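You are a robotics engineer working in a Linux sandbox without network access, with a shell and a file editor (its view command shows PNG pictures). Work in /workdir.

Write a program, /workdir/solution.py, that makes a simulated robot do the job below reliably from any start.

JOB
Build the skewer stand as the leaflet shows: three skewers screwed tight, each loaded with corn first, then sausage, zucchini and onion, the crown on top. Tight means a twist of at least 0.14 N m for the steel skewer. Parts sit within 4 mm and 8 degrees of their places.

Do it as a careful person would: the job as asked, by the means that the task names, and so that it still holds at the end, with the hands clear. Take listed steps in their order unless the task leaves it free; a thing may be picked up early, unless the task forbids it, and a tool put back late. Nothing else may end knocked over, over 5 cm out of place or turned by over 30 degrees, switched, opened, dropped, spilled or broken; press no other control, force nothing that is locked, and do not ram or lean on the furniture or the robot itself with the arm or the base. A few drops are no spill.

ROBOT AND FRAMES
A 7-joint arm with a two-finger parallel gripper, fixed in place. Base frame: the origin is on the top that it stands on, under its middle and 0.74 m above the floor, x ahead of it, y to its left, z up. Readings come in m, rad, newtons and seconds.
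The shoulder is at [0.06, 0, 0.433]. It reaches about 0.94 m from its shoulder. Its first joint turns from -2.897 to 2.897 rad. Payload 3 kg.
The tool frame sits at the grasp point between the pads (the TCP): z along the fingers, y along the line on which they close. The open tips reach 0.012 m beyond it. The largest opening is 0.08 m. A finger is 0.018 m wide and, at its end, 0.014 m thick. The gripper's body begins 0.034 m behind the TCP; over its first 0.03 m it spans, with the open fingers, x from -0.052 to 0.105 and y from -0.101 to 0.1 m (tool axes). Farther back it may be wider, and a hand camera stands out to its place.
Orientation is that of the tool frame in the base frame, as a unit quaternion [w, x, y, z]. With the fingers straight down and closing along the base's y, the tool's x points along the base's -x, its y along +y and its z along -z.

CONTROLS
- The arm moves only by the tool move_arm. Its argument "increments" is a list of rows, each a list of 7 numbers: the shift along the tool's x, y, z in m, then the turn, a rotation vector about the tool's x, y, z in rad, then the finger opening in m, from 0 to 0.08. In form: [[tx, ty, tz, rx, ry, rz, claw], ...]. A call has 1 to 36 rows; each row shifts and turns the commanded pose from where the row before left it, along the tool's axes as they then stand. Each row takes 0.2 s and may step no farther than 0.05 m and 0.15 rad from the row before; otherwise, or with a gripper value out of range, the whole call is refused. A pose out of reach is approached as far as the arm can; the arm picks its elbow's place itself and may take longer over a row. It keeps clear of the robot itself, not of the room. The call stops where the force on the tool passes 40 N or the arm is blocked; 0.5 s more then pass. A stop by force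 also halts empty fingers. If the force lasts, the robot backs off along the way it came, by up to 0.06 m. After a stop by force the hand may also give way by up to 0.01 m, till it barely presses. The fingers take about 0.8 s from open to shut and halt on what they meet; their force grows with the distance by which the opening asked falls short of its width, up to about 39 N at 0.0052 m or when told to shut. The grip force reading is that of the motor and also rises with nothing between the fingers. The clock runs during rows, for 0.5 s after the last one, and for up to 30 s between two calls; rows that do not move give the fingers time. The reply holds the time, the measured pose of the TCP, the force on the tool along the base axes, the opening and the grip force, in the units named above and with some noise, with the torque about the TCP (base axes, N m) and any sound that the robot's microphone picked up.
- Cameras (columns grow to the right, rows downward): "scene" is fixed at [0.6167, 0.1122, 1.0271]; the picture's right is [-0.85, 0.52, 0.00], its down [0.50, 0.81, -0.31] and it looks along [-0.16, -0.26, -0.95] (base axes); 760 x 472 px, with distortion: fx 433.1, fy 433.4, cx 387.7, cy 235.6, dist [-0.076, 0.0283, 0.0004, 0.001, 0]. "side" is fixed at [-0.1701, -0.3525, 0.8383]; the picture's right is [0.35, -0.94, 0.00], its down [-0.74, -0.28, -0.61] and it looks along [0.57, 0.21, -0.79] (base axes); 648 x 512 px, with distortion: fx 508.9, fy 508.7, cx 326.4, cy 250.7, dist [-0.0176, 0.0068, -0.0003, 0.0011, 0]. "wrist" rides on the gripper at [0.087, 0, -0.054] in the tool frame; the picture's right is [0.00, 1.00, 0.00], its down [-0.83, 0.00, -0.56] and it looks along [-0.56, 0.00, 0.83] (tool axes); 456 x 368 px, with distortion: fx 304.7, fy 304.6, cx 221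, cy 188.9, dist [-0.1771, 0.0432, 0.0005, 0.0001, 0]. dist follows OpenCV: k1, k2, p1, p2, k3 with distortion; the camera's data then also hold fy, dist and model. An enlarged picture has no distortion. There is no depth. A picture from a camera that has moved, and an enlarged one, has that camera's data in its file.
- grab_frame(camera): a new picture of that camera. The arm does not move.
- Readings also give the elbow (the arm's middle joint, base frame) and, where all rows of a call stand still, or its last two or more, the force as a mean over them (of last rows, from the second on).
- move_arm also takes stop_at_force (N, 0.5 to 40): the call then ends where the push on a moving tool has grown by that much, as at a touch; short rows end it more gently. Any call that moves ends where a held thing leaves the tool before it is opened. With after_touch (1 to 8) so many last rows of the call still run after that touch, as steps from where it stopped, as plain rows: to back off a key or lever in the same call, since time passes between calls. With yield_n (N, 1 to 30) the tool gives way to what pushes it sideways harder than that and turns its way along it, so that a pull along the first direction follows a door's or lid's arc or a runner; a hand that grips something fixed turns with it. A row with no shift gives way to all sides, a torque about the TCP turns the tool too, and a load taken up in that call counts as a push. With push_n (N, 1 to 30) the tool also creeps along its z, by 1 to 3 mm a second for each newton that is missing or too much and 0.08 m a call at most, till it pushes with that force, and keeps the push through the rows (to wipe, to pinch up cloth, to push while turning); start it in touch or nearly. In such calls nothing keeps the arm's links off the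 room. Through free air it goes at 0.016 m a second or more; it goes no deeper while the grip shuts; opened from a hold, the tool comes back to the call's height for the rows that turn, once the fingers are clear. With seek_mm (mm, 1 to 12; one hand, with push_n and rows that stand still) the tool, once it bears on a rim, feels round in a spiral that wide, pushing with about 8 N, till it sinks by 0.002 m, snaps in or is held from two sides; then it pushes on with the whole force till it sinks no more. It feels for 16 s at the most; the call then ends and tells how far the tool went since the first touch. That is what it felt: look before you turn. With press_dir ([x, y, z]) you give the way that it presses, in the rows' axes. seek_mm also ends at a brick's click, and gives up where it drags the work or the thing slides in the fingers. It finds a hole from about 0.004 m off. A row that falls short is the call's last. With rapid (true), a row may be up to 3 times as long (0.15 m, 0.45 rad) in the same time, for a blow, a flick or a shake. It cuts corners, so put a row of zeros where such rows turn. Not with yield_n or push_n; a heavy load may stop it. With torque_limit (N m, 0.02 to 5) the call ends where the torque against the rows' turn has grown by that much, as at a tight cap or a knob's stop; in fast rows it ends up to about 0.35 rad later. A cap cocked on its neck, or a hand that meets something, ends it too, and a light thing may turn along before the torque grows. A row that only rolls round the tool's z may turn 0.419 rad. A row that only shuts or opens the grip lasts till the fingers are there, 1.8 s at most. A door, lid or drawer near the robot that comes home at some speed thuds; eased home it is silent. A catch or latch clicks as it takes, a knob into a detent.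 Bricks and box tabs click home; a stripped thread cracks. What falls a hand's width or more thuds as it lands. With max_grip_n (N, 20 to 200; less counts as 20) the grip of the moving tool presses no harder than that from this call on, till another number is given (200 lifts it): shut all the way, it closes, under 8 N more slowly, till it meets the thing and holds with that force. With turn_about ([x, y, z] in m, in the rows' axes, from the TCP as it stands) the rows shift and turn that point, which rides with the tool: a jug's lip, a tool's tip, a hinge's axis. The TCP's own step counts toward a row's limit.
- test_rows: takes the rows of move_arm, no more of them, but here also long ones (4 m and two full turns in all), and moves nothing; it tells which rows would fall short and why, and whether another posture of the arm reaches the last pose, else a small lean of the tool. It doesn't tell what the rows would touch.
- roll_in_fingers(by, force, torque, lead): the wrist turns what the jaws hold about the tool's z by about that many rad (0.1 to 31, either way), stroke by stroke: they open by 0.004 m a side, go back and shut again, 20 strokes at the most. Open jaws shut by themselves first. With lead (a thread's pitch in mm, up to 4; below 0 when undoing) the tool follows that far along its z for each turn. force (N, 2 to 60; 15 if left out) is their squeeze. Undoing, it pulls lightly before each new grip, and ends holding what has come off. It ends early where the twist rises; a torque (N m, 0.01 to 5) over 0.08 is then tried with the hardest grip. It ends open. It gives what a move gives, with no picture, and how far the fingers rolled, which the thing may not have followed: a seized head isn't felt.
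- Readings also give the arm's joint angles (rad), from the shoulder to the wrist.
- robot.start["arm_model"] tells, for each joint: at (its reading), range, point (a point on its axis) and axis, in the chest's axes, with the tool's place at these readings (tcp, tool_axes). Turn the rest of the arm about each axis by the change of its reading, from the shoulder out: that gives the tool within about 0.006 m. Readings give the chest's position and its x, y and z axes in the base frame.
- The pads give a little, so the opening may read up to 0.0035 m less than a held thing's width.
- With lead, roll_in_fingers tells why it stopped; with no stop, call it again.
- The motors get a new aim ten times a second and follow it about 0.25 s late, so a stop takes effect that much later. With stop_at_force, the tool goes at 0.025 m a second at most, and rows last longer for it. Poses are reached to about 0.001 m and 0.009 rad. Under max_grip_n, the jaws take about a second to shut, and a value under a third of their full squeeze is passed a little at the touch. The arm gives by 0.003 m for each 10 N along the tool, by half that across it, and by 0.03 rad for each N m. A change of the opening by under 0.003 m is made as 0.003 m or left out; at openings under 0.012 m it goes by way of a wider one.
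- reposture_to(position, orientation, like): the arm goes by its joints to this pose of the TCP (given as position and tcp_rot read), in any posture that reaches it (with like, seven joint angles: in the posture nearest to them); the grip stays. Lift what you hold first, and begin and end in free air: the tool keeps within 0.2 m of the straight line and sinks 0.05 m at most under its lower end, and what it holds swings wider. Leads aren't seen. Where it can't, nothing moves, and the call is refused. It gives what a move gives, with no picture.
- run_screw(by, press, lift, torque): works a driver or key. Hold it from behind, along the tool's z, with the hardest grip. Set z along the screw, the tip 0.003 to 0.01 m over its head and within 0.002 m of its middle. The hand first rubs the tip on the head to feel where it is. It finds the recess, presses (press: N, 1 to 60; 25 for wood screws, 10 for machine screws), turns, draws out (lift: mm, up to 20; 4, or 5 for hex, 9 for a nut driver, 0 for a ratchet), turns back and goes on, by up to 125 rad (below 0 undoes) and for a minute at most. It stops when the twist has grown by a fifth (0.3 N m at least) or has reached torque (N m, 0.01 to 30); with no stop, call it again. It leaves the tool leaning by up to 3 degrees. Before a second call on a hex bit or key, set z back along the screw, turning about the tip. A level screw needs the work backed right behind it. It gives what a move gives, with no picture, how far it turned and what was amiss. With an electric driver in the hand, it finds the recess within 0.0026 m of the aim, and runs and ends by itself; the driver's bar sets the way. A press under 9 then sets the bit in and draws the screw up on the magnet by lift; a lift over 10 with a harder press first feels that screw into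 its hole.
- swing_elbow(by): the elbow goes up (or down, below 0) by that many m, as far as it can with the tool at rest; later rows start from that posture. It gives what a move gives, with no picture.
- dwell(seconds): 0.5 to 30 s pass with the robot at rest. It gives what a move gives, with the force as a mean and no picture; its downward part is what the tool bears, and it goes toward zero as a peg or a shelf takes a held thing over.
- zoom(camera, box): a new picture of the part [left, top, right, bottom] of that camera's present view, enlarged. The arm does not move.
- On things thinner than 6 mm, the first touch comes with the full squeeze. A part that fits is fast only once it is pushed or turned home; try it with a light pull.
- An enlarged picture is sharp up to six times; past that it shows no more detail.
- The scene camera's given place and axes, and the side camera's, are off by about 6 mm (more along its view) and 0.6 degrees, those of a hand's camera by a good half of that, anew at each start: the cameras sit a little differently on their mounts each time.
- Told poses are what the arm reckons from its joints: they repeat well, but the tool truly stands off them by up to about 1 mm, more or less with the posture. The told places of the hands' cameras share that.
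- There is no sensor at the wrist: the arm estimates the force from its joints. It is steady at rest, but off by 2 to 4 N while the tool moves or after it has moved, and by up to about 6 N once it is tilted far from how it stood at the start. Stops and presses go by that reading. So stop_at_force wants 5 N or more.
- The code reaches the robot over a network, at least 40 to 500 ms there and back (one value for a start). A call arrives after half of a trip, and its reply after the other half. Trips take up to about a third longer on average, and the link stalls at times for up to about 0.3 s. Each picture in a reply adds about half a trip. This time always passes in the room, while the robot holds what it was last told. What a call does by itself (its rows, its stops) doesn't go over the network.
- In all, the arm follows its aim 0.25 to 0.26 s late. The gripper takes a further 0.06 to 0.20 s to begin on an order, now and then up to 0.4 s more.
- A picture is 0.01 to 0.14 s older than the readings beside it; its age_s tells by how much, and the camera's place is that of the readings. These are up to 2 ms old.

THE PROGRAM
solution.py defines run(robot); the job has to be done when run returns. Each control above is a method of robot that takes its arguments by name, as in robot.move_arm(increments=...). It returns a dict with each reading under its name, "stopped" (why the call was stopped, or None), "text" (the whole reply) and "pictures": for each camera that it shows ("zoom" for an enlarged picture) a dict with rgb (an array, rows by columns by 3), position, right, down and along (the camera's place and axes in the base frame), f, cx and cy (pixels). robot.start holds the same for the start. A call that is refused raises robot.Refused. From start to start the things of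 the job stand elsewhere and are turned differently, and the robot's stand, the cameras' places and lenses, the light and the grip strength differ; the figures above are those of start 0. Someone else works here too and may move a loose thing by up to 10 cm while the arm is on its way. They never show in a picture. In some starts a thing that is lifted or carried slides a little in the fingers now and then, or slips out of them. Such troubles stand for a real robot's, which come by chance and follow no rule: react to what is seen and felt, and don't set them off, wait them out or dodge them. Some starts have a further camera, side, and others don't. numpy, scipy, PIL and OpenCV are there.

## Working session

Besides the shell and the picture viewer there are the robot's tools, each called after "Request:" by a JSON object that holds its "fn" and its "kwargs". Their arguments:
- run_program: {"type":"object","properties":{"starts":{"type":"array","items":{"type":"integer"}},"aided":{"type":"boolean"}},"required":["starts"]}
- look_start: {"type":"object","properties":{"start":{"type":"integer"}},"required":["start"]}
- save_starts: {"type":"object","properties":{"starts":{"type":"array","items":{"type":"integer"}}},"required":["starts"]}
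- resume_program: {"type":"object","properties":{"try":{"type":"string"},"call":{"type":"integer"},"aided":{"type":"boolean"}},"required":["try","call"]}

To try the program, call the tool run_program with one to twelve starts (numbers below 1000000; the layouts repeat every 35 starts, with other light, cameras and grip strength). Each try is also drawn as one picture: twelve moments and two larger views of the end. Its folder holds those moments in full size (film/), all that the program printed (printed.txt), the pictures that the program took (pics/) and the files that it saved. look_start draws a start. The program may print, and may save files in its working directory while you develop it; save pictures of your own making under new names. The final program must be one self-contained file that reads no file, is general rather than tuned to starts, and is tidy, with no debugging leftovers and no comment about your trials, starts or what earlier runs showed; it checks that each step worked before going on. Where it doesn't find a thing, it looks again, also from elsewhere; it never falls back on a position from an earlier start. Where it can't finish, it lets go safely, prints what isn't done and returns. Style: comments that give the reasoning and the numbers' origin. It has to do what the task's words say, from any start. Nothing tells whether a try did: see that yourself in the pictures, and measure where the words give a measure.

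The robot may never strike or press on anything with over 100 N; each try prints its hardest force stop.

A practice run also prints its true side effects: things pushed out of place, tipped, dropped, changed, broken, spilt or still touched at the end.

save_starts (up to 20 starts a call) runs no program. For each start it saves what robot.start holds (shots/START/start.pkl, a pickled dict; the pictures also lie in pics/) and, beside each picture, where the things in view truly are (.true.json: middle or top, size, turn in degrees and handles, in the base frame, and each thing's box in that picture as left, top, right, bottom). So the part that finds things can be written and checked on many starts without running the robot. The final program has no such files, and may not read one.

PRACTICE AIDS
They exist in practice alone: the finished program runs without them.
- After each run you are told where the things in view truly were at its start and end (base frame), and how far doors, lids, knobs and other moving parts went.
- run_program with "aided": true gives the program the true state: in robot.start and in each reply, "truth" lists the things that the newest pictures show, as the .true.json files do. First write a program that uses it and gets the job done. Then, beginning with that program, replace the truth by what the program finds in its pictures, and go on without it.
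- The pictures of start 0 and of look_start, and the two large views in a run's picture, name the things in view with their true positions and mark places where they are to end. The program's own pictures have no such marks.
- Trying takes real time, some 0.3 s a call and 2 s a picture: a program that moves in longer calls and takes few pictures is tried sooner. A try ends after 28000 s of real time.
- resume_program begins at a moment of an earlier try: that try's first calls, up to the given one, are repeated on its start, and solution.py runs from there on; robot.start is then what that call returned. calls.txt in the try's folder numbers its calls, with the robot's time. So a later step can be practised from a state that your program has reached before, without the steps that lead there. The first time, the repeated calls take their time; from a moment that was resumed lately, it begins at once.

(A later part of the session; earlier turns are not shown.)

```bash
cd /workdir && cat src/f_world.py src/f_xroom.py src/c_view.py
```

```text
# ------------------------------------------------------------------------------------------ clearance

# Twist is the hand's heading less that of the arm; at 0 the camera is on the robot's side. The arm's
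# model allows -119 to 209 degrees, of which 14 at each end are kept in reserve.
TWIST_MIDDLE, TWIST_PLAY = np.radians(45), np.radians(150)
AMPLE = 0.03  # any wider gap is as good as this one


class Box:
    """A block in some frame's axes, with its edges rounded by a radius."""

    def __init__(self, low, high, frame=pose(), rounding=0.0):
        self.pose, self.rounding = frame @ pose(np.add(low, high) / 2), rounding
        self.half = (np.subtract(high, low) / 2 - rounding).clip(0)
        self.corners = place(self.pose, np.unique(self.half * list(product((-1, 1), repeat=3)), axis=0))

    def distance_within(self, points):
        """Distance of points given in the block's own axes; below 0 inside."""
        beyond = abs(points) - self.half
        return np.linalg.norm(beyond.clip(0), axis=-1) + beyond.max(-1).clip(max=0) - self.rounding

    def distance(self, points):
        return self.distance_within(place(inverse(self.pose), points))

    def rim(self, step):
        """Points round the edge of the top."""
        corners = self.corners[[1, 5, 7, 3, 1]]
        return np.vstack([line(start, end, step) for start, end in zip(corners, corners[1:])])


def hand_boxes(opening):
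    """The hand and wrist in tool axes; fingers and body as in the robot's description."""
    boxes = [
        Box((-0.022, -0.102, -0.10), (0.022, 0.102, -0.034), rounding=0.008),  # body
        Box((-0.053, -0.015, -0.083), (-0.02, 0.015, -0.045), rounding=0.003),  # cable socket
        Box((0.02, -0.005, -0.098), (0.085, 0.005, -0.071)),  # camera stalk
        Box((-0.013,) * 3, (0.013,) * 3, pose((0.094, 0, -0.068), (0, -0.597, 0))),  # camera
        Box((-0.044, -0.044, -0.156), (0.044, 0.044, -0.104), rounding=0.026),  # last link
        Box((-0.03, -0.094, -0.145), (0.03, 0, -0.10), rounding=0.02),  # its grip
        Box((-0.007, 0.03, -0.128), (0.007, 0.098, -0.09), rounding=0.007),  # the cable
        Box((-0.046, -0.046, -0.30), (0.046, 0.046, -0.11), rounding=0.046),  # its motor
    ]
    for side in (pose(), pose(turn=np.pi * UP)):
        boxes.append(Box((-0.009, opening / 2, -0.012), (0.009, opening / 2 + 0.014, 0.012), side))
        boxes.append(Box((-0.011, opening / 2, -0.037), (0.011, opening / 2 + 0.027, -0.012), side))
    return boxes


def drums(kind):
    """A part as upright cylinders: the middle of each one's underside, its radius and its height."""
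    middle = np.zeros(3)
    if kind in FOODS:
        return [(middle, FOODS[kind].radius, FOODS[kind].height)]
    if kind == "skewer":
        return [(middle, FOOT_RADIUS, FOOT_HEIGHT), (middle, ROD_RADIUS, SKEWER_LENGTH)]
    if kind == "pan":
        corners = [(HANDLE_END - 0.01, side * (HANDLE_SIDE - 0.01), 0) for side in (-1, 1)]
        return [(middle, PAN_RADIUS, PAN_HEIGHT),
                *((corner, 0.011, PAN_HEIGHT) for corner in corners),
                *((stud, ROD_RADIUS, STUD_TOP) for stud in -circle(STUD_CIRCLE, 0, 3))]
    return [(middle, KNOB_RADIUS, KNOB_TOP),
            *((ring, RING_RADIUS, RING_HEIGHT) for ring in circle(STUD_CIRCLE, 0, 3)),
            *((arm, 0.007, 2 * RING_HEIGHT) for arm in circle(STUD_CIRCLE / 2, 0, 3))]


def part_boxes(kind, frame):
    return [Box((-radius, -radius, 0), (radius, radius, height), frame @ pose(middle),
                rounding=min(radius, height) / 2.5) for middle, radius, height in drums(kind)]


@cache
def part_points(kind):
    """Points on a part's surface, 0.012 apart at most, so that no finger fits between."""
    return np.vstack([circle(radius, z, 3 + int(radius / 0.002), middle)
                      for middle, radius, height in drums(kind) for z in line([0], [height], 0.012)[:, 0]])


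def hide_part(view, kind, frame):
    """Leave a part out of a view, with 0.002 to spare for the error of its pose."""
    for middle, radius, height in drums(kind):
        rims = [circle(radius + 0.002, z, 12, middle) for z in (-0.001, height + 0.002)]
        view.hide(place(frame, np.vstack(rims)))


class Posture:
    """The arm's posture for each of some tool poses, with the elbow up or swung to the left.

    The lengths are those of the arm's model. The forearm's own axis runs steeper than the line from
    elbow to wrist, by CRANK; the last joint lies OFFSET beside the wrist and HAND behind the TCP.
    """
    UPPER, FORE, CRANK, OFFSET, HAND = 0.3266, 0.3928, 0.212, 0.088, 0.207
    STRETCHED = UPPER + FORE

    def __init__(self, tools, swing=0.0):
        axis = tools[:, :3, 2]
        behind = tools[:, :3, 3] - self.HAND * axis
        hinge = unit(np.cross(UP, behind - SHOULDER))
        for _ in range(4):  # the wrist's place and its hinge depend on each other
            aside = unit(np.cross(hinge, axis))
            wrist = behind + self.OFFSET * aside
            span = np.linalg.norm(wrist - SHOULDER, axis=1, keepdims=True)
            out, left = (wrist - SHOULDER) / span, unit(np.cross(UP, wrist - SHOULDER))
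            above = np.cos(swing) * np.cross(out, left) + np.sin(swing) * left
            left = np.cross(above, out)
            cosine = (span ** 2 + self.FORE ** 2 - self.UPPER ** 2) / (2 * span * self.FORE)
            bend = np.arccos(cosine.clip(-1, 1))
            forearm = np.cos(bend + self.CRANK) * out - np.sin(bend + self.CRANK) * above
            # Where forearm and tool are nearly in line, the elbow gives way instead of the hinge.
            across = np.cross(forearm, axis)
            hinge = unit(across * np.sign(dot(across, left)) + 0.25 * left)
        self.wrist, self.span = wrist, span[:, 0]
        self.wrist_bend = np.arctan2(dot(across, hinge), dot(forearm, axis))[:, 0]
        self.twist = np.arctan2(-dot(tools[:, :3, 0], hinge), dot(tools[:, :3, 0], aside))[:, 0]

        # The links as balls. The forearm bulges to the left; rather than bend the wrist backward,
        # the arm may roll that bulge round the tool's axis.
        elbow = wrist - self.FORE * (np.cos(bend) * out - np.sin(bend) * above)
        balls = [(wrist - back * forearm + side * hinge, 0.05)
                 for back, side in product((0, 0.08, 0.16), (0, 0.04, 0.08))]
        for roll in np.outer((-1.9, -1.3, -0.65, 0.65, 1.3, 1.9), ramp(self.wrist_bend, 0.15, -0.2)):
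            bulge = Rotation.from_rotvec(roll[:, None] * axis).apply(wrist + 0.08 * hinge - behind)
            balls.append((behind + bulge, 0.05))
        balls += [(wrist - back * forearm, 0.065) for back in (0.24, 0.32)]
        balls += [(elbow + side * left, 0.07) for side in (-0.05, 0.05)]
        self.balls = np.stack([centre for centre, _ in balls], 1)
        self.radii = np.array([radius for _, radius in balls])

    def possible(self):
        """Whether the joints allow each pose: their ranges in the model, less a margin."""
        return ((self.span > 0.222) & (self.span < self.STRETCHED - 0.003) & (self.wrist_bend > -0.45)
                & (abs(wrap(self.twist - TWIST_MIDDLE)) < TWIST_PLAY))


def corner_gaps(distance, tools, boxes):
    """For each tool pose, the least of a distance over the rounded corners of these boxes."""
    corners = np.vstack([box.corners for box in boxes])
    rounding = np.concatenate([np.full(len(box.corners), box.rounding) for box in boxes])
    placed = corners @ tools[:, :3, :3].transpose(0, 2, 1) + tools[:, None, :3, 3]
    return (distance(placed) - rounding).min(1)


def narrowed(gaps, points, tools, boxes):
    """Each tool pose's gap, or the distance from its boxes to these points if that is less."""
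    gaps, tree = gaps.copy(), cKDTree(points)
    for box in boxes:
        # Only points that could narrow the gap count, and none where the hand is deep in something.
        frames = tools @ box.pose
        reach = (np.linalg.norm(box.half) + box.rounding + gaps.clip(0)) * (gaps > -0.01)
        near = tree.query_ball_point(frames[:, :3, 3], reach, return_sorted=False)
        owner = np.repeat(np.arange(len(tools)), [len(some) for some in near])
        offset = points[np.fromiter(chain(*near), int)] - frames[owner, :3, 3]
        local = np.einsum("ni,nij->nj", offset, frames[owner, :3, :3])
        np.minimum.at(gaps, owner, box.distance_within(local))
    return gaps


class Room:
    """What stands fast: blocks, and points on the thin things that could poke the hand's flat sides.

    Each of the three poses gives the table's axes as they fit the walls, the leaflet or the board.
    """

    def __init__(self, corner, leaflet, board):
        slope = pose((LEAFLET_FOOT, 0, 0), (0, -LEAFLET_LEAN, 0))
        length = LEAFLET_TOP / np.cos(LEAFLET_LEAN)
        self.corner, self.board, plate = corner, Box(*BOARD, board), Box(*PLATE)
        card = Box((-0.006, LEAFLET_FROM, 0), (0, LEAFLET_TO, length), leaflet @ slope)
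        prop = Box((-0.13, LEAFLET_FROM + OVERHANG, 0), (0, LEAFLET_TO - OVERHANG, length), leaflet @ slope)
        self.screens = [card, prop, plate]
        self.fixtures = [
            card, prop,
            Box((-1, -1, -1), (2, 0, 2), corner),  # side wall
            Box((-1, -1, -1), (-0.005, 2, 2), corner),  # back wall
            Box((-1, 0.3, 0.23), (0.03, 2, 2), corner),  # its window frame
            Box((-0.13, WORK_WIDTH, 0), (0, 2, length), corner @ slope),  # the other leaflet
            Box((0, WORK_WIDTH, 0), (0.52, 2, 0.13), corner),  # the jars
        ]
        self.stand = [plate, Box((-0.085, -0.085, -0.43), (0.085, 0.085, 0.1), pose(SHOULDER), 0.085)]
        inward, upward = (line([0], [end], 0.01)[:, 0] for end in (OVERHANG, length))
        card_ends = product([-0.002], [*LEAFLET_FROM + inward, *LEAFLET_TO - inward], upward)
        self.points = np.vstack([place(leaflet @ slope, list(card_ends)),
                                 *(plate.rim(0.012) - drop * UP for drop in (0, 0.04))])

    def distance(self, points, blocks=None):
        return np.min([block.distance(points) for block in blocks or self.fixtures + self.stand], 0)

    def headroom(self, points):
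        """How far points are above the table or the cutting board."""
        return np.minimum(points[..., 2], self.board.distance(points))

    def past_board(self, points):
        """How far points lie beyond the board's edge, seen from above; below 0 on the board."""
        return (abs(place(inverse(self.board.pose), points)) - self.board.half)[..., :2].max(-1)

    def flat(self, frame):
        """A part's pose, laid flat on the board or, at least half a foot's radius from it, on the table."""
        height = BOARD_HEIGHT * (self.past_board(frame[:3, 3]) < FOOT_RADIUS / 2)
        return pose((*frame[:2, 3], height), heading(frame[:3, 0]) * UP)

    def rests(self, kind, frame):
        """How a part seen about here may lie, the likeliest first: flat, or propped on the board's edge."""
        below = frame[:3, 3] * [1, 1, 0]
        flat, beyond = self.flat(frame), self.past_board(below)
        if kind not in FOODS or not FOOT_RADIUS / 2 < beyond < FOODS[kind].radius + 0.015:
            return [flat]
        radius, height = FOODS[kind].radius, FOODS[kind].height
        local, inner = place(inverse(self.board.pose), below), self.board.half - 0.01  # its corners are round
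        outward = self.board.pose[:3, :3] @ unit((local - local.clip(-inner, inner)) * [1, 1, 0])
        # Propped up, its top face lies about 0.007 farther out than its underside.
        lean = np.arctan(BOARD_HEIGHT / (radius + np.clip(beyond - 0.007, 0, radius)))
        propped = pose(below + np.sin(lean) * (radius * UP - height * outward), lean * np.cross(UP, outward))
        return [propped, flat] if beyond < radius + 0.003 else [flat, propped]

    def in_line(self, eye, point):
        """Whether neither the leaflet nor the plate lies between an eye and a point."""
        return self.distance(line(eye, point, 0.005), self.screens).min() > 0

    def on_table(self, point, margin):
        x, y, _ = place(inverse(self.corner), point)
        return margin < x < TABLE_DEPTH - margin and margin < y < WORK_WIDTH - margin

    def shows(self, eye, point, margin=0.01):
        """Whether something that an eye seems to see at a point can be a thing on the table."""
        return self.on_table(point, margin) and self.in_line(eye, point)

    def shows_steel(self, points):
        """Steel does not stand out against the cutting board, whose corners look like it."""
        return self.past_board(points) > 0.005

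    def above_table(self, tools, boxes):
        """For each tool pose, whether the boxes clear table and board by more than the arm's error."""
        gaps = corner_gaps(self.headroom, tools, boxes).clip(max=0.002)
        return narrowed(gaps, self.board.rim(0.004), tools, boxes) > 0.0015

    def clearance(self, tools, boxes, points):
        """For each tool pose, the least gap from arm and boxes to the room or these points."""
        gaps = corner_gaps(self.distance, tools, boxes).clip(max=AMPLE)
        points = np.vstack([points, self.points])
        tall = cKDTree(points[points[:, 2] > PLATE[1, 2] + 0.001])  # the arm itself never gets lower
        for swing in (-0.15, 0.3):  # on the way down the elbow drifts, mostly to the left
            arm = Posture(tools, swing)
            to_balls = np.minimum(self.distance(arm.balls, self.fixtures), tall.query(arm.balls)[0])
            gaps = np.minimum(gaps, (to_balls - arm.radii).min(1))
        return narrowed(gaps, points, tools, boxes)


# ----------------------------------------------------------------------------------- finding the room

BOARD_RIM = np.array(list(product(*BOARD.T[:2], [BOARD_HEIGHT])))[[0, 1, 3, 2, 0]]
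BOARD_SIDES = list(zip(BOARD_RIM, BOARD_RIM[1:]))
# Where the table's wood ends at something pale, each with the wood on its left.
SIDE_WALL = (0.05, 0, 0), (TABLE_DEPTH - 0.02, 0, 0)
LEAFLET_BASE = (LEAFLET_FOOT, LEAFLET_TO, 0), (LEAFLET_FOOT, LEAFLET_FROM, 0)
BACK_WALL = (-0.005, 0.95, 0), (-0.005, 0.02, 0)


def mosaic(views, cell):
    """The table's plane within the arm's reach: each cell has the tones of the view most nearly above."""
    points = square((0.3, 0.0), 0.95, cell, 0.0)
    nearest = np.full(points.shape[:2], np.inf)
    layers = np.zeros((3, *nearest.shape), np.float32)
    for view in views:
        tones = view.tones(points)
        distance = np.where(tones.seen, apart(points, view.eye), np.inf)
        layers = np.where(distance < nearest, tones[:3], layers)
        nearest = np.minimum(nearest, distance)
    return points, Tones(*layers, np.isfinite(nearest))


def wood_colour(views):
    """Warmth and pinkness of the table: the median of the bright, warm colours near the robot."""
    points, tones = mosaic(views, 0.01)
    near = tones.seen & (apart(points, (0, 0)) < 0.6)
    near &= tones.bright > np.percentile(tones.bright[near], 80) - 0.7
    near &= tones.warm > np.percentile(tones.warm[near], 35)
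    return views[0].camera.wood + [np.median(tones.warm[near]), np.median(tones.pink[near])]


def find_corner(views):
    """The rough pose of the table's corner, from a search of all places and headings."""
    cell, half = 0.01, 100
    points, tones = mosaic(views, cell)
    wood = np.where(tones.seen, ramp(tones.warm, -0.3, 0.05) - 0.5, 0).astype(np.float32)
    wood[tones.warm > 0.55] = 0  # floor and cupboards are browner still and tell nothing
    best_score, best = -np.inf, None
    for angle in np.radians(np.arange(0, 360, 2)):
        pattern = np.zeros((2 * half + 1,) * 2, np.float32)
        for start, end in (SIDE_WALL, LEAFLET_BASE, BACK_WALL, *BOARD_SIDES):
            left = level(heading(np.subtract(end, start)) + TURN / 4)
            for step in (-4, -3, -2, -1, 1, 2, 3, 4):
                strip = place(pose(turn=angle * UP), line(start, end, cell) + step * cell * left)
                column, row, _ = np.round(strip / cell).astype(int).T + half
                pattern[row, column] = np.sign(step)
        score = cv2.filter2D(wood, -1, pattern, borderType=cv2.BORDER_CONSTANT)
        if score.max() > best_score:
            best_score, best = score.max(), pose(points.reshape(-1, 3)[score.argmax()], angle * UP)
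    return best


def corner_shape(_eye):
    """The foot of the side wall and of the leaflet: the two that the hand comes close to."""
    return np.vstack([straight_edge(start, end, COOLER, 0.006) for start, end in (SIDE_WALL, LEAFLET_BASE)])


def leaflet_shape(_eye):
    rise = LEAFLET_TOP * np.array([-np.tan(LEAFLET_LEAN), 0, 1])
    far, near = np.array(LEAFLET_BASE)
    return np.vstack([straight_edge(near, far, WARMER, 0.008),
                      straight_edge(far, far + rise, DARKER, 0.004),
                      straight_edge(far + rise, near + rise, ANY, 0.008),
                      straight_edge(near + rise, near, DARKER, 0.004)])


def board_shape(_eye):
    return np.vstack([straight_edge(end, start, WARMER, 0.006) for start, end in BOARD_SIDES])


def find_room(views):
    """Leaflet and board stand square to the walls, but each is measured for itself."""
    rough = partial(fit, views=views, slack=0.002)  # they are seen from 0.5 or more
    corner = rough(corner_shape, find_corner(views), doubt=(0.01, 0.01, 0, 0, 0, 0.025), reach=0.03).pose
    leaflet = rough(leaflet_shape, corner, doubt=(0.005, 0.025, 0, 0, 0, 0.005), reach=0.06).pose
    board = rough(board_shape, corner, doubt=(0.012, 0.012, 0, 0, 0, 0.005), reach=0.03).pose
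    return Room(corner, leaflet, board)


# ------------------------------------------------------------------------------------------- pictures

Tones = namedtuple("Tones", "bright warm pink seen")


def told_pose(picture):
    axes = np.stack([picture[name] for name in ("right", "down", "along")], 1)
    return pose(picture["position"], Rotation.from_matrix(axes).as_matrix())


class Camera:
    """What all pictures of the hand camera share: its seat on the hand and its colour cast."""

    def __init__(self, start):
        tool = pose(start["position"], np.transpose(start["arm_model"]["tool_axes"]))
        self.seat = inverse(tool) @ told_pose(start["pictures"]["wrist"])
        self.error = np.eye(4)  # from the told seat to the true one
        self.doubt = 0.005  # how far it may still be off; at first as the robot's description says
        self.wood = np.zeros(2)  # warmth and pinkness of the table


class View:
    """One picture of the hand camera, read by points in the base frame."""

    def __init__(self, picture, camera, opening):
        self.camera, self.opening = camera, opening
        self.told = told_pose(picture)
        self.tool = self.told @ inverse(camera.seat)
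        self.focal = np.array([picture["f"], picture.get("fy", picture["f"])])
        self.middle = np.array([picture["cx"], picture["cy"]])
        self.distortion = picture.get("dist", (0, 0, 0, 0, 0))
        self.rgb = cv2.GaussianBlur(picture["rgb"].astype(np.float32), (0, 0), 0.7)  # against the grain
        self.open = np.zeros(self.rgb.shape[:2], np.uint8)
        self.open[2:-2, 2:-2] = 1
        for side in (-1, 1):
            self.hide(place(self.tool, self.finger(side)))

    def finger(self, side):
        """Corners round a finger, in tool axes, grown by the doubt in the camera's seat."""
        grow, inner = self.camera.doubt, self.opening / 2
        profile = ((-grow, 0.013 + grow), (0.016 + grow, 0.013 + grow), (-grow, -0.03), (0.03 + grow, -0.03))
        return [(x * (0.011 + grow), side * (inner + y), z) for x in (-1, 1) for y, z in profile]

    def hide(self, corners):
        """Leave out the part of the picture that a near body with these corners covers."""
        hull = cv2.convexHull(np.round(self.pixels(corners)).astype(np.int32))
        cv2.fillConvexPoly(self.open, hull, 0)

    @property
    def pose(self):
        return self.told @ self.camera.error

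    @property
    def eye(self):
        return self.pose[:3, 3]

    def footprint(self):
        """Middle and half the side of a square that holds what the view shows well of the table."""
        axis = self.pose[:3, 2]
        reach = self.eye[2] / max(-axis[2], 0.6)
        return self.eye + reach * axis, min(0.9 * reach, 0.45)

    def pixels(self, points, error=None):
        """Where points appear, by OpenCV's lens model; error is another seat to try for the camera."""
        frame = self.pose if error is None else self.told @ error
        local = (np.asarray(points) - frame[:3, 3]) @ frame[:3, :3]
        flat = local[..., :2] / np.maximum(local[..., 2:], 1e-4)
        # The model holds only inside the picture: keep what lies far out, far out.
        x, y = flat[..., 0].clip(-3, 3), flat[..., 1].clip(-3, 3)
        r2 = np.minimum(x * x + y * y, 1.6)
        k1, k2, p1, p2, k3 = self.distortion
        gain = 1 + r2 * (k1 + r2 * (k2 + r2 * k3))
        bent = np.stack([x * gain + 2 * p1 * x * y + p2 * (r2 + 2 * x * x),
                         y * gain + 2 * p2 * x * y + p1 * (r2 + 2 * y * y)], -1)
        return bent * self.focal + self.middle

    def read(self, pixels):
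        """Colours at a grid of pixels, and whether each is in open view."""
        grid = np.atleast_2d(pixels.T).T.astype(np.float32).reshape(len(pixels), -1, 2)
        rgb = cv2.remap(self.rgb, grid, None, cv2.INTER_LINEAR, borderMode=cv2.BORDER_REPLICATE)
        seen = cv2.remap(self.open, grid, None, cv2.INTER_NEAREST) > 0
        return rgb.reshape(*pixels.shape[:-1], 3), seen.reshape(pixels.shape[:-1])

    def tones(self, points):
        """Brightness, warmth and pinkness at these points, and whether each is seen.

        All three are logarithms, so shadow changes only the first. Warmth (red over blue) and
        pinkness (red and blue over green) count from the table's wood, which takes out the colour
        cast of the light and the camera.
        """
        rgb, seen = self.read(self.pixels(points))
        red, green, blue = np.moveaxis(np.log(rgb + 4), -1, 0)
        return Tones((red + green + blue) / 3, red - blue - self.camera.wood[0],
                     red + blue - 2 * green - self.camera.wood[1], seen)
```

```bash
cd /workdir && cat src/h_plan.py
```

```text
# ------------------------------------------------------------------------------------------- planning

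NEEDED = {"skewer": 3, **{kind: 3 for kind in FOODS}, "crown": 1}
SEATED, THREAD_START = 0.014, 0.017  # underside of a skewer that is screwed home, or only set on
TIPS = SEATED + SKEWER_LENGTH
LEVELS = dict(zip(NEEDED, np.cumsum([SEATED, FOOT_HEIGHT, *(food.height for food in FOODS.values())])))
HOVER = 0.21  # with the TCP this high, the fingers pass 0.028 over the tips
NEAR = 0.045  # the last look is taken this far before a grip, with the part just clear of the fingers
ABOVE = 0.008  # a held part is lined up this far over what it goes on
RELEASE = 0.012  # the fingers open this much wider than a part to let it go
ENOUGH, LEAST = 0.012, 0.002  # a gap that covers all errors of a plan, and the least that is tried
ROOMY = 0.025  # the gap to keep in travelling, where the arm cuts corners
REGRIP = 0.008  # what it costs, weighed as lost gap, to set a part down and take it anew
SURE = 0.6  # belief in a part: one close look at a real one gives about this, a false one far less

# Height of the TCP over a part's underside, and the width held there. Round a slice the fingertips
# stay 0.004 over the table; a skewer's tip stays 0.014 short of the hand's body.
Grip = namedtuple("Grip", "height width")
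GRIPS = {"skewer": Grip(0.136, 2 * ROD_RADIUS), "crown": Grip(0.025, 2 * KNOB_RADIUS),
         **{kind: Grip(0.016, 2 * food.radius) for kind, food in FOODS.items()}}

# A plan's path runs from its goal back up. Its work is the turn, pull or pose that goes with it.
Plan = namedtuple("Plan", "merit gap path opening work", defaults=[None])
Route = namedtuple("Route", "gap path")


def headings(count):
    """So many even turns about the vertical."""
    return np.array([pose(turn=k * TURN / count * UP) for k in range(count)])


YAWS, THIRDS = headings(48), headings(3)


class Part:
    """A part and its pose: in the base frame, or in tool axes while it is held."""

    def __init__(self, kind, frame, belief=1.0):
        self.kind, self.pose, self.belief = kind, frame, belief
        self.seen_from = np.inf  # the distance of the look that gave the pose
        self.misses = 0  # how often the hand has come for it in vain

    @property
    def spot(self):
        return self.pose[:3, 3]


def grip_at(height, pitch):
    """The hand on a part's axis, in that part's axes; with a pitch above 0 it leans away from its camera."""
    return pose(height * UP) @ FINGERS_DOWN @ pose(turn=(0, pitch, 0))


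def backed(tools, directions, distance):
    result = np.array(tools)
    result[..., :3, 3] += directions * distance
    return result


def ways_out(tools, aside=None):
    """Paths from these poses up to HOVER: along the fingers, straight up, outward, or aside.

    The third pose of each path is NEAR from the first.
    """
    along, up = -tools[:, :3, 2], np.broadcast_to(UP, (len(tools), 3))
    outward = unit(UP + unit((tools[:, :3, 3] - SHOULDER) * [1, 1, 0]))
    ways = [(along, along), (along, up), (up, up), (along, outward)]
    if aside is not None:
        ways.append((unit(aside + 0.5 * up), unit(aside + 3 * up)))
    paths = []
    for first, then in ways:
        near = backed(tools, first, NEAR)
        top = backed(near, then, (HOVER - near[:, 2, 3:]).clip(0) / then[:, 2:])
        stops = [tools + (near - tools) * share for share in (0, 0.5, 1)]
        paths.append(np.stack(stops + [near + (top - near) * share for share in (0.25, 0.5, 0.75, 1)], 1))
    return np.concatenate(paths)


def descents(tools, drop):
    """Upright paths of this length, from these poses up."""
    return np.stack([backed(tools, UP, rise) for rise in np.linspace(0, drop, 2 + int(drop / 0.03))], 1)


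def turn_between(tools, other):
    return Rotation.from_matrix(tools[:, :3, :3] @ other[:3, :3].T).magnitude()


def best_first(plans):
    return sorted((plan for plan in plans if plan.gap > LEAST), key=lambda plan: -plan.merit)


def best_merit(plans):
    return max((plan.merit for plan in plans), default=-1)


class Layout:
    """What is known to be where, and how much room that leaves the arm."""

    def __init__(self, room, pan=None, loose=()):
        self.room, self.pan, self.loose = room, pan, list(loose)
        self.order = (0, 1, 2)  # the studs in the order of work, in thirds of a turn from the far one
        self.stacks = [[], [], []]  # the kinds on each stud, bottom first; the crown counts to the last
        self.bumps = []  # tool poses at which the arm met something that no plan foresaw

    def stud(self, index, height=0.0):
        return self.pan @ pose(STUD_CIRCLE * level(np.pi + self.order[index] * TURN / 3) + height * UP)

    def home(self, kind, index):
        """Where a part belongs on the stand."""
        if kind == "crown":
            return self.pan @ pose(LEVELS[kind] * UP, np.pi * UP)
        return self.stud(index, LEVELS[kind])

    def built(self, without=None):
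        """The parts on the stand, but for those on the stud of that number."""
        return [Part(kind, self.home(kind, index))
                for index, stack in enumerate(self.stacks) if index != without for kind in stack]

    def missing(self, kind):
        return NEEDED[kind] - sum(stack.count(kind) for stack in self.stacks)

    def likely(self):
        """The loose parts that are sure, and as many doubtful ones as are still missing."""
        parts = []
        for kind in filter(self.missing, NEEDED):
            known = sorted((part for part in self.loose if part.kind == kind), key=lambda part: -part.belief)
            parts += [part for rank, part in enumerate(known)
                      if rank < self.missing(kind) or part.belief >= SURE]
        return parts

    def points(self, without=None):
        """Points on everything but one loose part, or but what is on the stud of that number."""
        parts = self.likely()
        if isinstance(without, Part):  # whatever else is thought to be in its very place is a mistake
            parts = [part for part in parts if apart(part.spot, without.spot) > 0.02]
        if self.pan is not None:
            parts += [Part("pan", self.pan), *self.built(without)]
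        return np.vstack([np.zeros((0, 3)), *(place(part.pose, part_points(part.kind)) for part in parts)])

    def gaps(self, paths, opening, held=None, without=None, joints=True):
        """The least gap along each path; -1 where the table or, if asked, the joints forbid it."""
        hand = hand_boxes(opening)
        free = self.room.above_table(paths[:, 0], hand)
        if joints:
            free &= Posture(paths.reshape(-1, 4, 4)).possible().reshape(paths.shape[:2]).all(1)
        gaps, points = np.where(free, AMPLE, -1.0), self.points(without)
        boxes = hand + (part_boxes(held.kind, held.pose) if held else [])
        for tools in (paths[:, :1], paths[:, 1:]):  # most paths fail at their goal already
            live = gaps > 0
            if tools[live].size:
                least = self.room.clearance(tools[live].reshape(-1, 4, 4), boxes, points)
                gaps[live] = np.minimum(gaps[live], least.reshape(live.sum(), -1).min(1))
        return gaps

    def fit_in_pan(self, tools, opening):
        """Those of these tool poses at which the fingers clear the pan's floor and the inside of its rim."""
        hand, middle = hand_boxes(opening), self.pan[:3, 3]
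        gaps = corner_gaps(lambda at: np.maximum(at[..., 2] - PAN_FLOOR, apart(at, middle) - PAN_RADIUS),
                           tools, hand).clip(max=LEAST)
        return tools[narrowed(gaps, circle(PAN_INSIDE, PAN_HEIGHT, 120, middle), tools, hand) > 0.0015]

    def merits(self, paths, gaps):
        """How good paths are. A gap counts in full up to ENOUGH; all else is weighed as lost gap."""
        goals, arm = paths[:, 0], Posture(paths[:, 0])
        merit = np.minimum(gaps, ENOUGH) + 0.1 * gaps
        # Near the ends of the joints' ranges, a small correction may be out of reach.
        merit -= 0.003 * ramp(abs(wrap(arm.twist - TWIST_MIDDLE)), TWIST_PLAY - 0.5, TWIST_PLAY)
        merit -= 0.006 * (ramp(arm.span, 0.69, arm.STRETCHED) + ramp(arm.span, 0.26, 0.22))
        # A folded arm, or a wrist that is nearly straight, makes the elbow swing far aside.
        merit -= 0.003 * ramp(arm.span, 0.34, 0.22) + 0.003 * ramp(arm.wrist_bend, 0.6, 0.0)
        for bump in self.bumps:
            near = ramp(apart(goals[:, :3, 3], bump[:3, 3]), 0.1, 0.05)
            merit -= 0.01 * near * ramp(turn_between(goals, bump), 0.8, 0)
        return merit

    def ranked(self, paths, opening, cost, like, without=None):
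        """The best plans for these paths. Between equals, little turning from the pose like wins."""
        if not len(paths):
            return []
        gaps = self.gaps(paths, opening, without=without)
        merit = self.merits(paths, gaps) - cost - 0.0003 * turn_between(paths[:, 0], like)
        return [Plan(merit[k], gaps[k], paths[k], opening) for k in np.argsort(-merit)[:6]]

    def route(self, start, goal, opening, held=None):
        """Poses from one place over the table to another: the lowest arc with room to spare.

        Where need be, the hand goes by way of radii at which the arm is neither folded nor stretched,
        or upright and well within the last joint's range.
        """
        def gaps(poses, joints):
            return self.gaps(np.array(poses)[:, None], opening, held, joints=joints)

        hang = GRIPS[held.kind].height if held else 0.012
        ends, best = gaps([start, goal], joints=False), Route(-np.inf, None)
        for height, (inner, outer), (twist, lean) in product(
                (TIPS + hang + 0.025, 0.29, 0.35, 0.43), ((0, 1), (0.36, 0.6), (0.38, 0.42)),
                ((np.pi, np.pi), (TWIST_PLAY - 0.2, 0))):
            low = Polar(-np.pi, inner, height, TWIST_MIDDLE - twist, -lean, -lean)
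            high = Polar(np.pi, outer, 1, TWIST_MIDDLE + twist, lean, lean)
            first, second = (from_polar(*np.clip(polar(end), low, high)) for end in (start, goal))
            away, onward = arc(start, first), arc(first, second) + arc(second, goal)
            # Wherever the hand is, it must get away: at first it need only get no nearer to anything.
            gap = min(gaps(away, joints=False).min() + max(0, 2 * LEAST - ends[0]),
                      gaps(onward, joints=True).min())
            if gap > best.gap + 0.001:
                best = Route(gap, away + onward)
            if gap >= max(min(ROOMY, *(ends - 0.001)), 2 * LEAST):
                break
        return best

    def vantage(self, point, used):
        """A pose from which the camera sees a place: near, squarely, steeply, and away from the eyes used."""
        tools = np.array([
            from_polar(bearing(point) + aside, radius, height, twist, lean_y=lean)
            for aside, radius, height, twist, lean in product(
                (-0.3, 0, 0.3), (0.33, 0.42, 0.51, 0.6, 0.68), (0.24, 0.31), TURN / 4 * np.arange(-1, 3),
                (0, 0.3, 0.55))])
        tools = tools[Posture(tools).wrist_bend > 0.3]  # through a straight wrist the forearm may roll over
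        eyes, axes = tools[:, :3] @ (*EYE, 1), tools[:, :3, :3] @ EYE_AXIS
        sight = unit(point - eyes)
        cost = np.linalg.norm(point - eyes, axis=1)
        cost += 0.8 * (1 - dot(sight, axes)[:, 0]) + 0.6 * (1 + sight[:, 2])
        cost += sum(0.2 * ramp(np.linalg.norm(eyes - eye, axis=1), 0.15, 0.0) for eye in used)
        gaps = self.gaps(tools[:, None], WIDE_OPEN)
        good = (k for k in np.argsort(cost) if gaps[k] > ROOMY and self.room.in_line(eyes[k], point))
        return next((tools[k] for k in good), None)

    def free_places(self, kind, near):
        """Level places in easy reach, the roomiest and nearest first. Steel shows only on wood."""
        places = np.array([one for one in square(SHOULDER, 0.6, 0.03, 0.0).reshape(-1, 3)
                           if 0.36 < apart(one, SHOULDER) < 0.56 and self.room.on_table(one, 0.1)])
        beyond = self.room.past_board(places)
        places[beyond < 0, 2] = BOARD_HEIGHT
        space = np.min([cKDTree(self.points()[:, :2]).query(places[:, :2])[0],
                        self.room.distance(places) - 0.06,
                        (abs(beyond) if kind in FOODS else beyond) + 0.01,
                        apart(places, self.pan[:3, 3]) - 2 * PAN_RADIUS], 0)  # the hand's room for the feet
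        return places[np.argsort(0.05 * apart(places, near) - np.minimum(space, 0.08))]


class Planner(Layout):
    """The ways to do each piece of work in a layout. Lists of plans come best first."""

    def plan_take(self, part, like, puts=None):
        """Ways to grip a part; puts gives the ways to put on a part that is held so.

        The hand leans only as far as it must: for reach, or to clear a wall or the robot. A slice at
        the very end of the reach is taken a little high and short of its middle.
        """
        height, width = GRIPS[part.kind]
        opening, found = min(width + 0.018, WIDE_OPEN), []
        # On the skewers the fingers must stand between the crown's arms: the camera over one, or opposite.
        turns, yaws = (headings(6)[:2], THIRDS) if part.kind == "crown" else ([pose()], YAWS)
        offsets = [(0, 0), (0, 0.004), (0.004, 0.004)] if part.kind in FOODS else [(0, 0)]
        for lean in (0, 0.15, 0.3, 0.45, 0.6, 0.75):
            if best_merit(found) > ENOUGH + 0.001 - 0.008 * lean:
                break
            for turn, pitch, (short, high) in product(turns, {lean, -min(lean, 0.45)}, offsets):
                rise = 0 if part.kind == "skewer" else max(high, 0.006 * np.sin(lean))
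                grip = turn @ pose((short, 0, 0)) @ grip_at(height + rise, pitch)
                cost = 0.008 * lean + 0.5 * (short + high)
                if puts:
                    cost += np.clip(ENOUGH - best_merit(puts(Part(part.kind, inverse(grip)))), 0, REGRIP)
                found += self.ranked(ways_out(part.pose @ yaws @ grip), opening, cost, like, part)
        return best_first(found)

    def adapted(self, plan, planned, part):
        """A plan to take a part, moved to the part's newest pose; None if it is no longer good there."""
        middle = GRIPS[part.kind].height * UP
        if part.kind == "crown":
            turn = rotation_vector(part.pose @ inverse(planned))
        else:  # it is round, so only its axis counts
            turn = np.cross(planned[:3, 2], part.pose[:3, 2])
        if np.linalg.norm(turn) > 0.1 or apart(part.spot, planned[:3, 3]) > 0.02:
            return None
        path = pose(place(part.pose, middle), turn) @ pose(-place(planned, middle)) @ plan.path
        gap = self.gaps(path[None], plan.opening, without=part)[0]
        return plan._replace(gap=gap, path=path) if gap > max(LEAST, min(plan.gap, ENOUGH) - 0.004) else None

    def plan_pick_up(self, part, like):
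        """Ways to grip a fallen part; their work is its pose in the hand for setting it down.

        Low over the table the hand can lean by 0.45 towards its camera and by 0.7 away. What is left
        of a slice's tilt then, up to 0.75, is less than the 0.88 at which it would fall back on its
        rim. A skewer is held higher up, where the hand can lean all the way, yet as near to its heavy
        foot as may be. Where no such grip has room, any other will do to lay it down in the open first.
        """
        opening, found = GRIPS[part.kind].width + 2 * RELEASE, []
        hand, rod = hand_boxes(opening), line((0, 0, 0), SKEWER_LENGTH * UP, 0.004)
        heights = [top_of(part.kind) / 2] if part.kind in FOODS else (0.05, 0.075, 0.1, 0.13)
        for height, pitch in product(heights, np.linspace(-2.4, 2.4, 33)):
            grip = grip_at(height, pitch)
            grips = part.pose @ YAWS @ grip
            grips = grips[grips[:, 2, 2] < -0.7]  # the fingers within 45 degrees of straight down
            pokes = part.kind == "skewer" and narrowed(np.ones(1), rod, grip[None], hand) < 0.006
            if pokes or not len(grips):
                continue
            later = grip_at(0.02, np.clip(pitch, -0.45, 0.7)) if part.kind in FOODS else grip
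            stands = abs(pitch) < 1.85 and self.room.above_table(later[None], hand)[0]
            cost = 0.008 * tilt(inverse(later) @ grip) + 0.002 * abs(pitch) + REGRIP * (not stands)
            cost += 0.05 * height * np.sin(tilt(part.pose))  # the lever of its weight
            for rise in (0.002, 0.005, 0.008, 0.011, 0.014):
                paths = ways_out(self.fit_in_pan(backed(grips, UP, rise), opening))
                # A rod lies so low that both fingertips must get down to the table, so level jaws win.
                rolled = (abs(paths[:, 0, 2, 1]) - 0.1).clip(0) * (part.kind == "skewer")
                for plan in self.ranked(paths, opening, cost + 0.2 * rise + 0.1 * rolled, like, part):
                    as_it_lies = inverse(plan.path[0]) @ pose(plan.path[0, :3, 3] * [1, 1, 0])
                    found.append(plan._replace(work=inverse(later) if stands else as_it_lies))
        if part.kind in FOODS and not any(plan.gap > ENOUGH / 2 for plan in found):
            found += self.plan_pinch(part, like)
        return best_first(found)

    def plan_pinch(self, part, like):
        """Ways to get a slice out from between the stacks with level jaws, however it lies to them.

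        They open only 0.004 a side wider than it is that way, and aim at its middle or at the upper end
        of its axis. They may turn it as they shut, so it has to be looked at again once it is set down.
        """
        food, axis, found = FOODS[part.kind], part.pose[:3, 2], []
        middle = place(part.pose, food.height / 2 * UP)
        leans = np.array([grip_at(rise, pitch) @ pose(-back * UP) for pitch in np.linspace(-1.2, 1.2, 17)
                          for rise, back in ((0.002, 0), (0.002, 0.007), (0.008, 0))])
        for yaw in YAWS:
            upward = axis - (axis @ yaw[:3, 1]) * yaw[:3, 1]  # the axis, as the pads see it
            opening = food.height * abs(axis @ yaw[:3, 1]) + 2 * food.radius * np.linalg.norm(upward) + 0.008
            aims = [pose(middle + way * upward) @ yaw @ leans for way in (0, food.height / 2 - 0.004)]
            paths = ways_out(self.fit_in_pan(np.concatenate(aims), opening))
            cost = 0.002 + 0.2 * np.linalg.norm(paths[:, 0, :3, 3] - middle, axis=1)
            for plan in self.ranked(paths, opening, cost, like, part):
                pitch = np.arcsin(plan.path[0, 2, 0])
                found.append(plan._replace(work=inverse(grip_at(0.024, np.clip(pitch, -0.45, 0.7)))))
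        return found

    def best_pull(self, part, like):
        """Of the shifts along the table that a slice can be given, the one that makes it easiest to grip."""
        others = cKDTree(self.points(part))

        def way_is_free(pull):
            rims = np.vstack([circle(FOODS[part.kind].radius, 0.005, 16, part.spot + share * pull)
                              for share in (0.4, 0.7, 1)])
            gap = min(others.query(rims)[0].min(), self.room.distance(rims).min())
            return np.ptp(self.room.headroom(rims)) < 0.001 and gap > 0.008

        def ease(pull):
            moved, after = Part(part.kind, shifted(part.pose, pull)), copy(self)
            after.loose = [moved if other is part else other for other in self.loose]
            return best_merit(after.plan_take(moved, like)) - 0.03 * np.linalg.norm(pull)

        inward = level(bearing(part.spot) + np.radians(np.arange(90, 271, 22.5)))
        pulls = list(filter(way_is_free, (length * way for length in (0.03, 0.06, 0.09) for way in inward)))
        gains = np.array([ease(pull) for pull in pulls]) - ease(np.zeros(3))
        worthwhile = (pulls[k] for k in np.argsort(-gains) if gains[k] > 0.003)
        return next((pull for pull in worthwhile if self.plan_drag(part, pull, like)), None)

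    def plan_drag(self, part, pull, like):
        """Ways to pull a slice out of a nook with the corner of one fingertip in its hole.

        The other finger leads, so the hand's wide body stays 0.04 farther out than for a grip. Rolled
        by 0.1 the corner dips by over 0.001, and the leading finger clears the board. A plan's work is
        the stroke, in the axes of the tool at its start.
        """
        found, yaws, hole = [], headings(144), (top_of(part.kind) - 0.001) * UP
        for side, roll, pitch in product((-1, 1), (0.1, 0.2), (-0.3, -0.2, -0.14, 0.14, 0.2, 0.3)):
            to_tcp = pose((-np.copysign(0.009, pitch), side * WIDE_OPEN / 2, 0.012))
            hand = pose(turn=(0, pitch, 0)) @ to_tcp @ FINGERS_DOWN
            shares = np.linspace(0, 1, 7)
            rolls = -side * np.interp(shares, (0, 1 / 3), (roll, 0.1))
            strokes = np.stack([shifted(part.pose, share * pull) @ yaws @ pose(hole, (rolled, 0, 0)) @ hand
                                for share, rolled in zip(shares, rolls)], 1)
            strokes = strokes[side * strokes[:, -1, :3, 1] @ unit(pull) > 0.5]
            whole = np.concatenate([strokes, descents(strokes[:, -1], 0.1)], 1)
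            gaps = self.gaps(whole.reshape(-1, 1, 4, 4), WIDE_OPEN, without=part)
            gaps = gaps.reshape(len(whole), -1).min(1)
            for k in (k for k in np.argsort(-gaps)[:12] if gaps[k] > LEAST):
                cost = 0.008 * (roll + abs(abs(pitch) - 0.2)) + max(ENOUGH - gaps[k], 0)
                plans = self.ranked(ways_out(strokes[k, :1], unit(pull)), WIDE_OPEN, cost, like, part)
                found += [plan._replace(work=inverse(strokes[k, 0]) @ strokes[k]) for plan in plans]
        return best_first(found)

    def plan_put(self, held, goal, entry, like, without=None):
        """Ways to lower a held part straight down to a goal, from just over the height entry."""
        tools = goal @ (THIRDS if held.kind == "crown" else YAWS) @ inverse(held.pose)
        paths = descents(tools, entry + ABOVE - goal[2, 3])
        # With the camera over the stand, the stacks would hide the pan's outline.
        inward = unit((self.pan - goal)[:3, 3] * [1, 1, 0]) * (held.kind != "crown")
        cost = 0.002 * (tools[:, :3, 0] @ inward).clip(0)
        return best_first(self.ranked(paths, GRIPS[held.kind].width + RELEASE, cost, like, without))

    def plan_load(self, held, index, like):
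        """Ways to thread a slice on a skewer, till the tip is 0.01 short of the hand's body.

        The crown is brought right down, unless the hand has to lean too far for that.
        """
        if held.kind == "crown":
            home = self.home("crown", index)
            return (self.plan_put(held, home, TIPS, like)
                    or self.plan_put(held, shifted(home, 0.015 * UP), TIPS, like))
        depth = 0.024 + inverse(held.pose)[2, 3]
        return self.plan_put(held, self.stud(index, TIPS - depth), TIPS, like, index)

    def plan_turn(self, index, grip, drop, opening, sweeps):
        """Ways to come down by drop to a grip (in a stud's axes) and turn clockwise about the stud.

        There is one for each of the sweeps (in steps of YAWS); a longer one wins if it has room.
        """
        paths = descents(self.stud(index) @ YAWS[::-1] @ grip, drop)
        gaps = self.gaps(paths, opening, without=index)
        merits, found = self.merits(paths, gaps), []
        for sweep in sweeps:
            gap, merit = (np.min([np.roll(values, -k) for k in range(sweep + 1)], 0)
                          for values in (gaps, merits))
            first, angle = merit.argmax(), sweep * TURN / len(YAWS)
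            found.append(Plan(merit[first] + 0.003 * np.log(angle), gap[first], paths[first], opening, angle))
        return found

    def plan_strokes(self, index, held=None):
        """Ways to spin a skewer down by its rod, 60 to 270 degrees a stroke: one that is held, or set on."""
        if not held:
            height = GRIPS["skewer"].height
            grips = [grip_at(height, pitch) for pitch in (0, 0.3, 0.45, 0.6)]
            drop = HOVER - height - THREAD_START
        elif tilt(held.pose) > np.pi - 0.65:
            grips, drop = [inverse(held.pose)], STUD_TOP + ABOVE - THREAD_START
        else:
            return []  # the fingers would hide its foot from the camera
        return best_first(plan for grip in grips for plan in self.plan_turn(
            index, pose(THREAD_START * UP) @ grip, drop, 0.02, range(8, 37, 4)))

    def plan_tighten(self, index):
        """Ways to grip a skewer's foot with the fingertips and turn it by 45 degrees.

        The hand leans by 37 degrees, so that the rod passes 0.007 in front of its body, and rolls by
        7 degrees, so that it passes 0.003 beside the camera's stalk. The deeper the pads reach down
        the foot, the better they hold; the tips stay 0.004 over the stud's boss. Rolled to the first
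        side they hold a little better, and half the sweep is a last resort.
        """
        found = []
        for (side, side_cost), (sweep, sweep_cost) in product(((1, 0), (-1, 0.003)), ((6, 0), (3, ENOUGH))):
            rod = unit(np.array([0.75, 0.15 * side, -1]))  # in tool axes
            turn, _ = Rotation.align_vectors([UP, (1, 0, 0)], [rod, (1, 0, 0)], weights=[np.inf, 1])
            grip = pose((-0.004, 0, 0.031), turn.as_matrix())
            plan, = self.plan_turn(index, grip, HOVER - STUD_TOP, 0.04, [sweep])
            found.append(plan._replace(merit=plan.merit - side_cost - sweep_cost))
        return best_first(found)

    def best_order(self, pan):
        """The merit of the hardest foot to tighten, and the order of the bare studs that makes it best.

        The skewers before stand in the way, and so may the loose ones; those nearest go on first.
        """
        done, parts = NEEDED["skewer"] - self.missing("skewer"), self.likely()
        skewers = sorted((part for part in parts if part.kind == "skewer"),
                         key=lambda part: apart(part.spot, pan[:3, 3]))

        def merit(order, index):
            then = Planner(self.room, pan, [part for part in parts if part not in skewers[:index + 1 - done]])
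            then.order, then.stacks = order, [["skewer"]] * index
            return best_merit(then.plan_tighten(index))

        merits = {order: min(merit(order, index) for index in range(done, 3))
                  for order in permutations(range(3)) if order[:done] == self.order[:done]}
        best = max(merits, key=merits.get)
        return merits[best], best

    def plan_draw(self, like):
        """Ways to draw the pan 0.03 away from the leaflet by a bare stud, if that helps with the feet."""
        now, _ = self.best_order(self.pan)
        if now > ENOUGH - 0.004:
            return []
        others = Layout(self.room, None, self.loose)
        height = STUD_TOP + 0.004  # the fingertips stay 0.003 over the stud's boss
        grips = np.concatenate([self.stud(index, height) @ YAWS @ FINGERS_DOWN for index in range(3)])
        paths = descents(grips, HOVER - height)
        for pull in 0.03 * level(heading(self.room.corner[:3, 0]) + np.radians([0, 45, -45])):
            pan = shifted(self.pan, pull)
            body = place(pan, part_points("pan"))
            gap = min(cKDTree(others.points()).query(body)[0].min(), self.room.past_board(body).min())
            if gap > 0.005 and self.best_order(pan)[0] > now + 0.003:
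                free = others.gaps(backed(paths, pull, 1), 0.02) > ENOUGH
                # A stud beside the line of the pull would turn the pan.
                lever = abs(np.cross(grips[free, :3, 3] - self.pan[:3, 3], unit(pull))[:, 2])
                plans = others.ranked(paths[free], 0.02, 0.1 * lever, like)
                return best_first(plan._replace(work=pull) for plan in plans)
        return []
```

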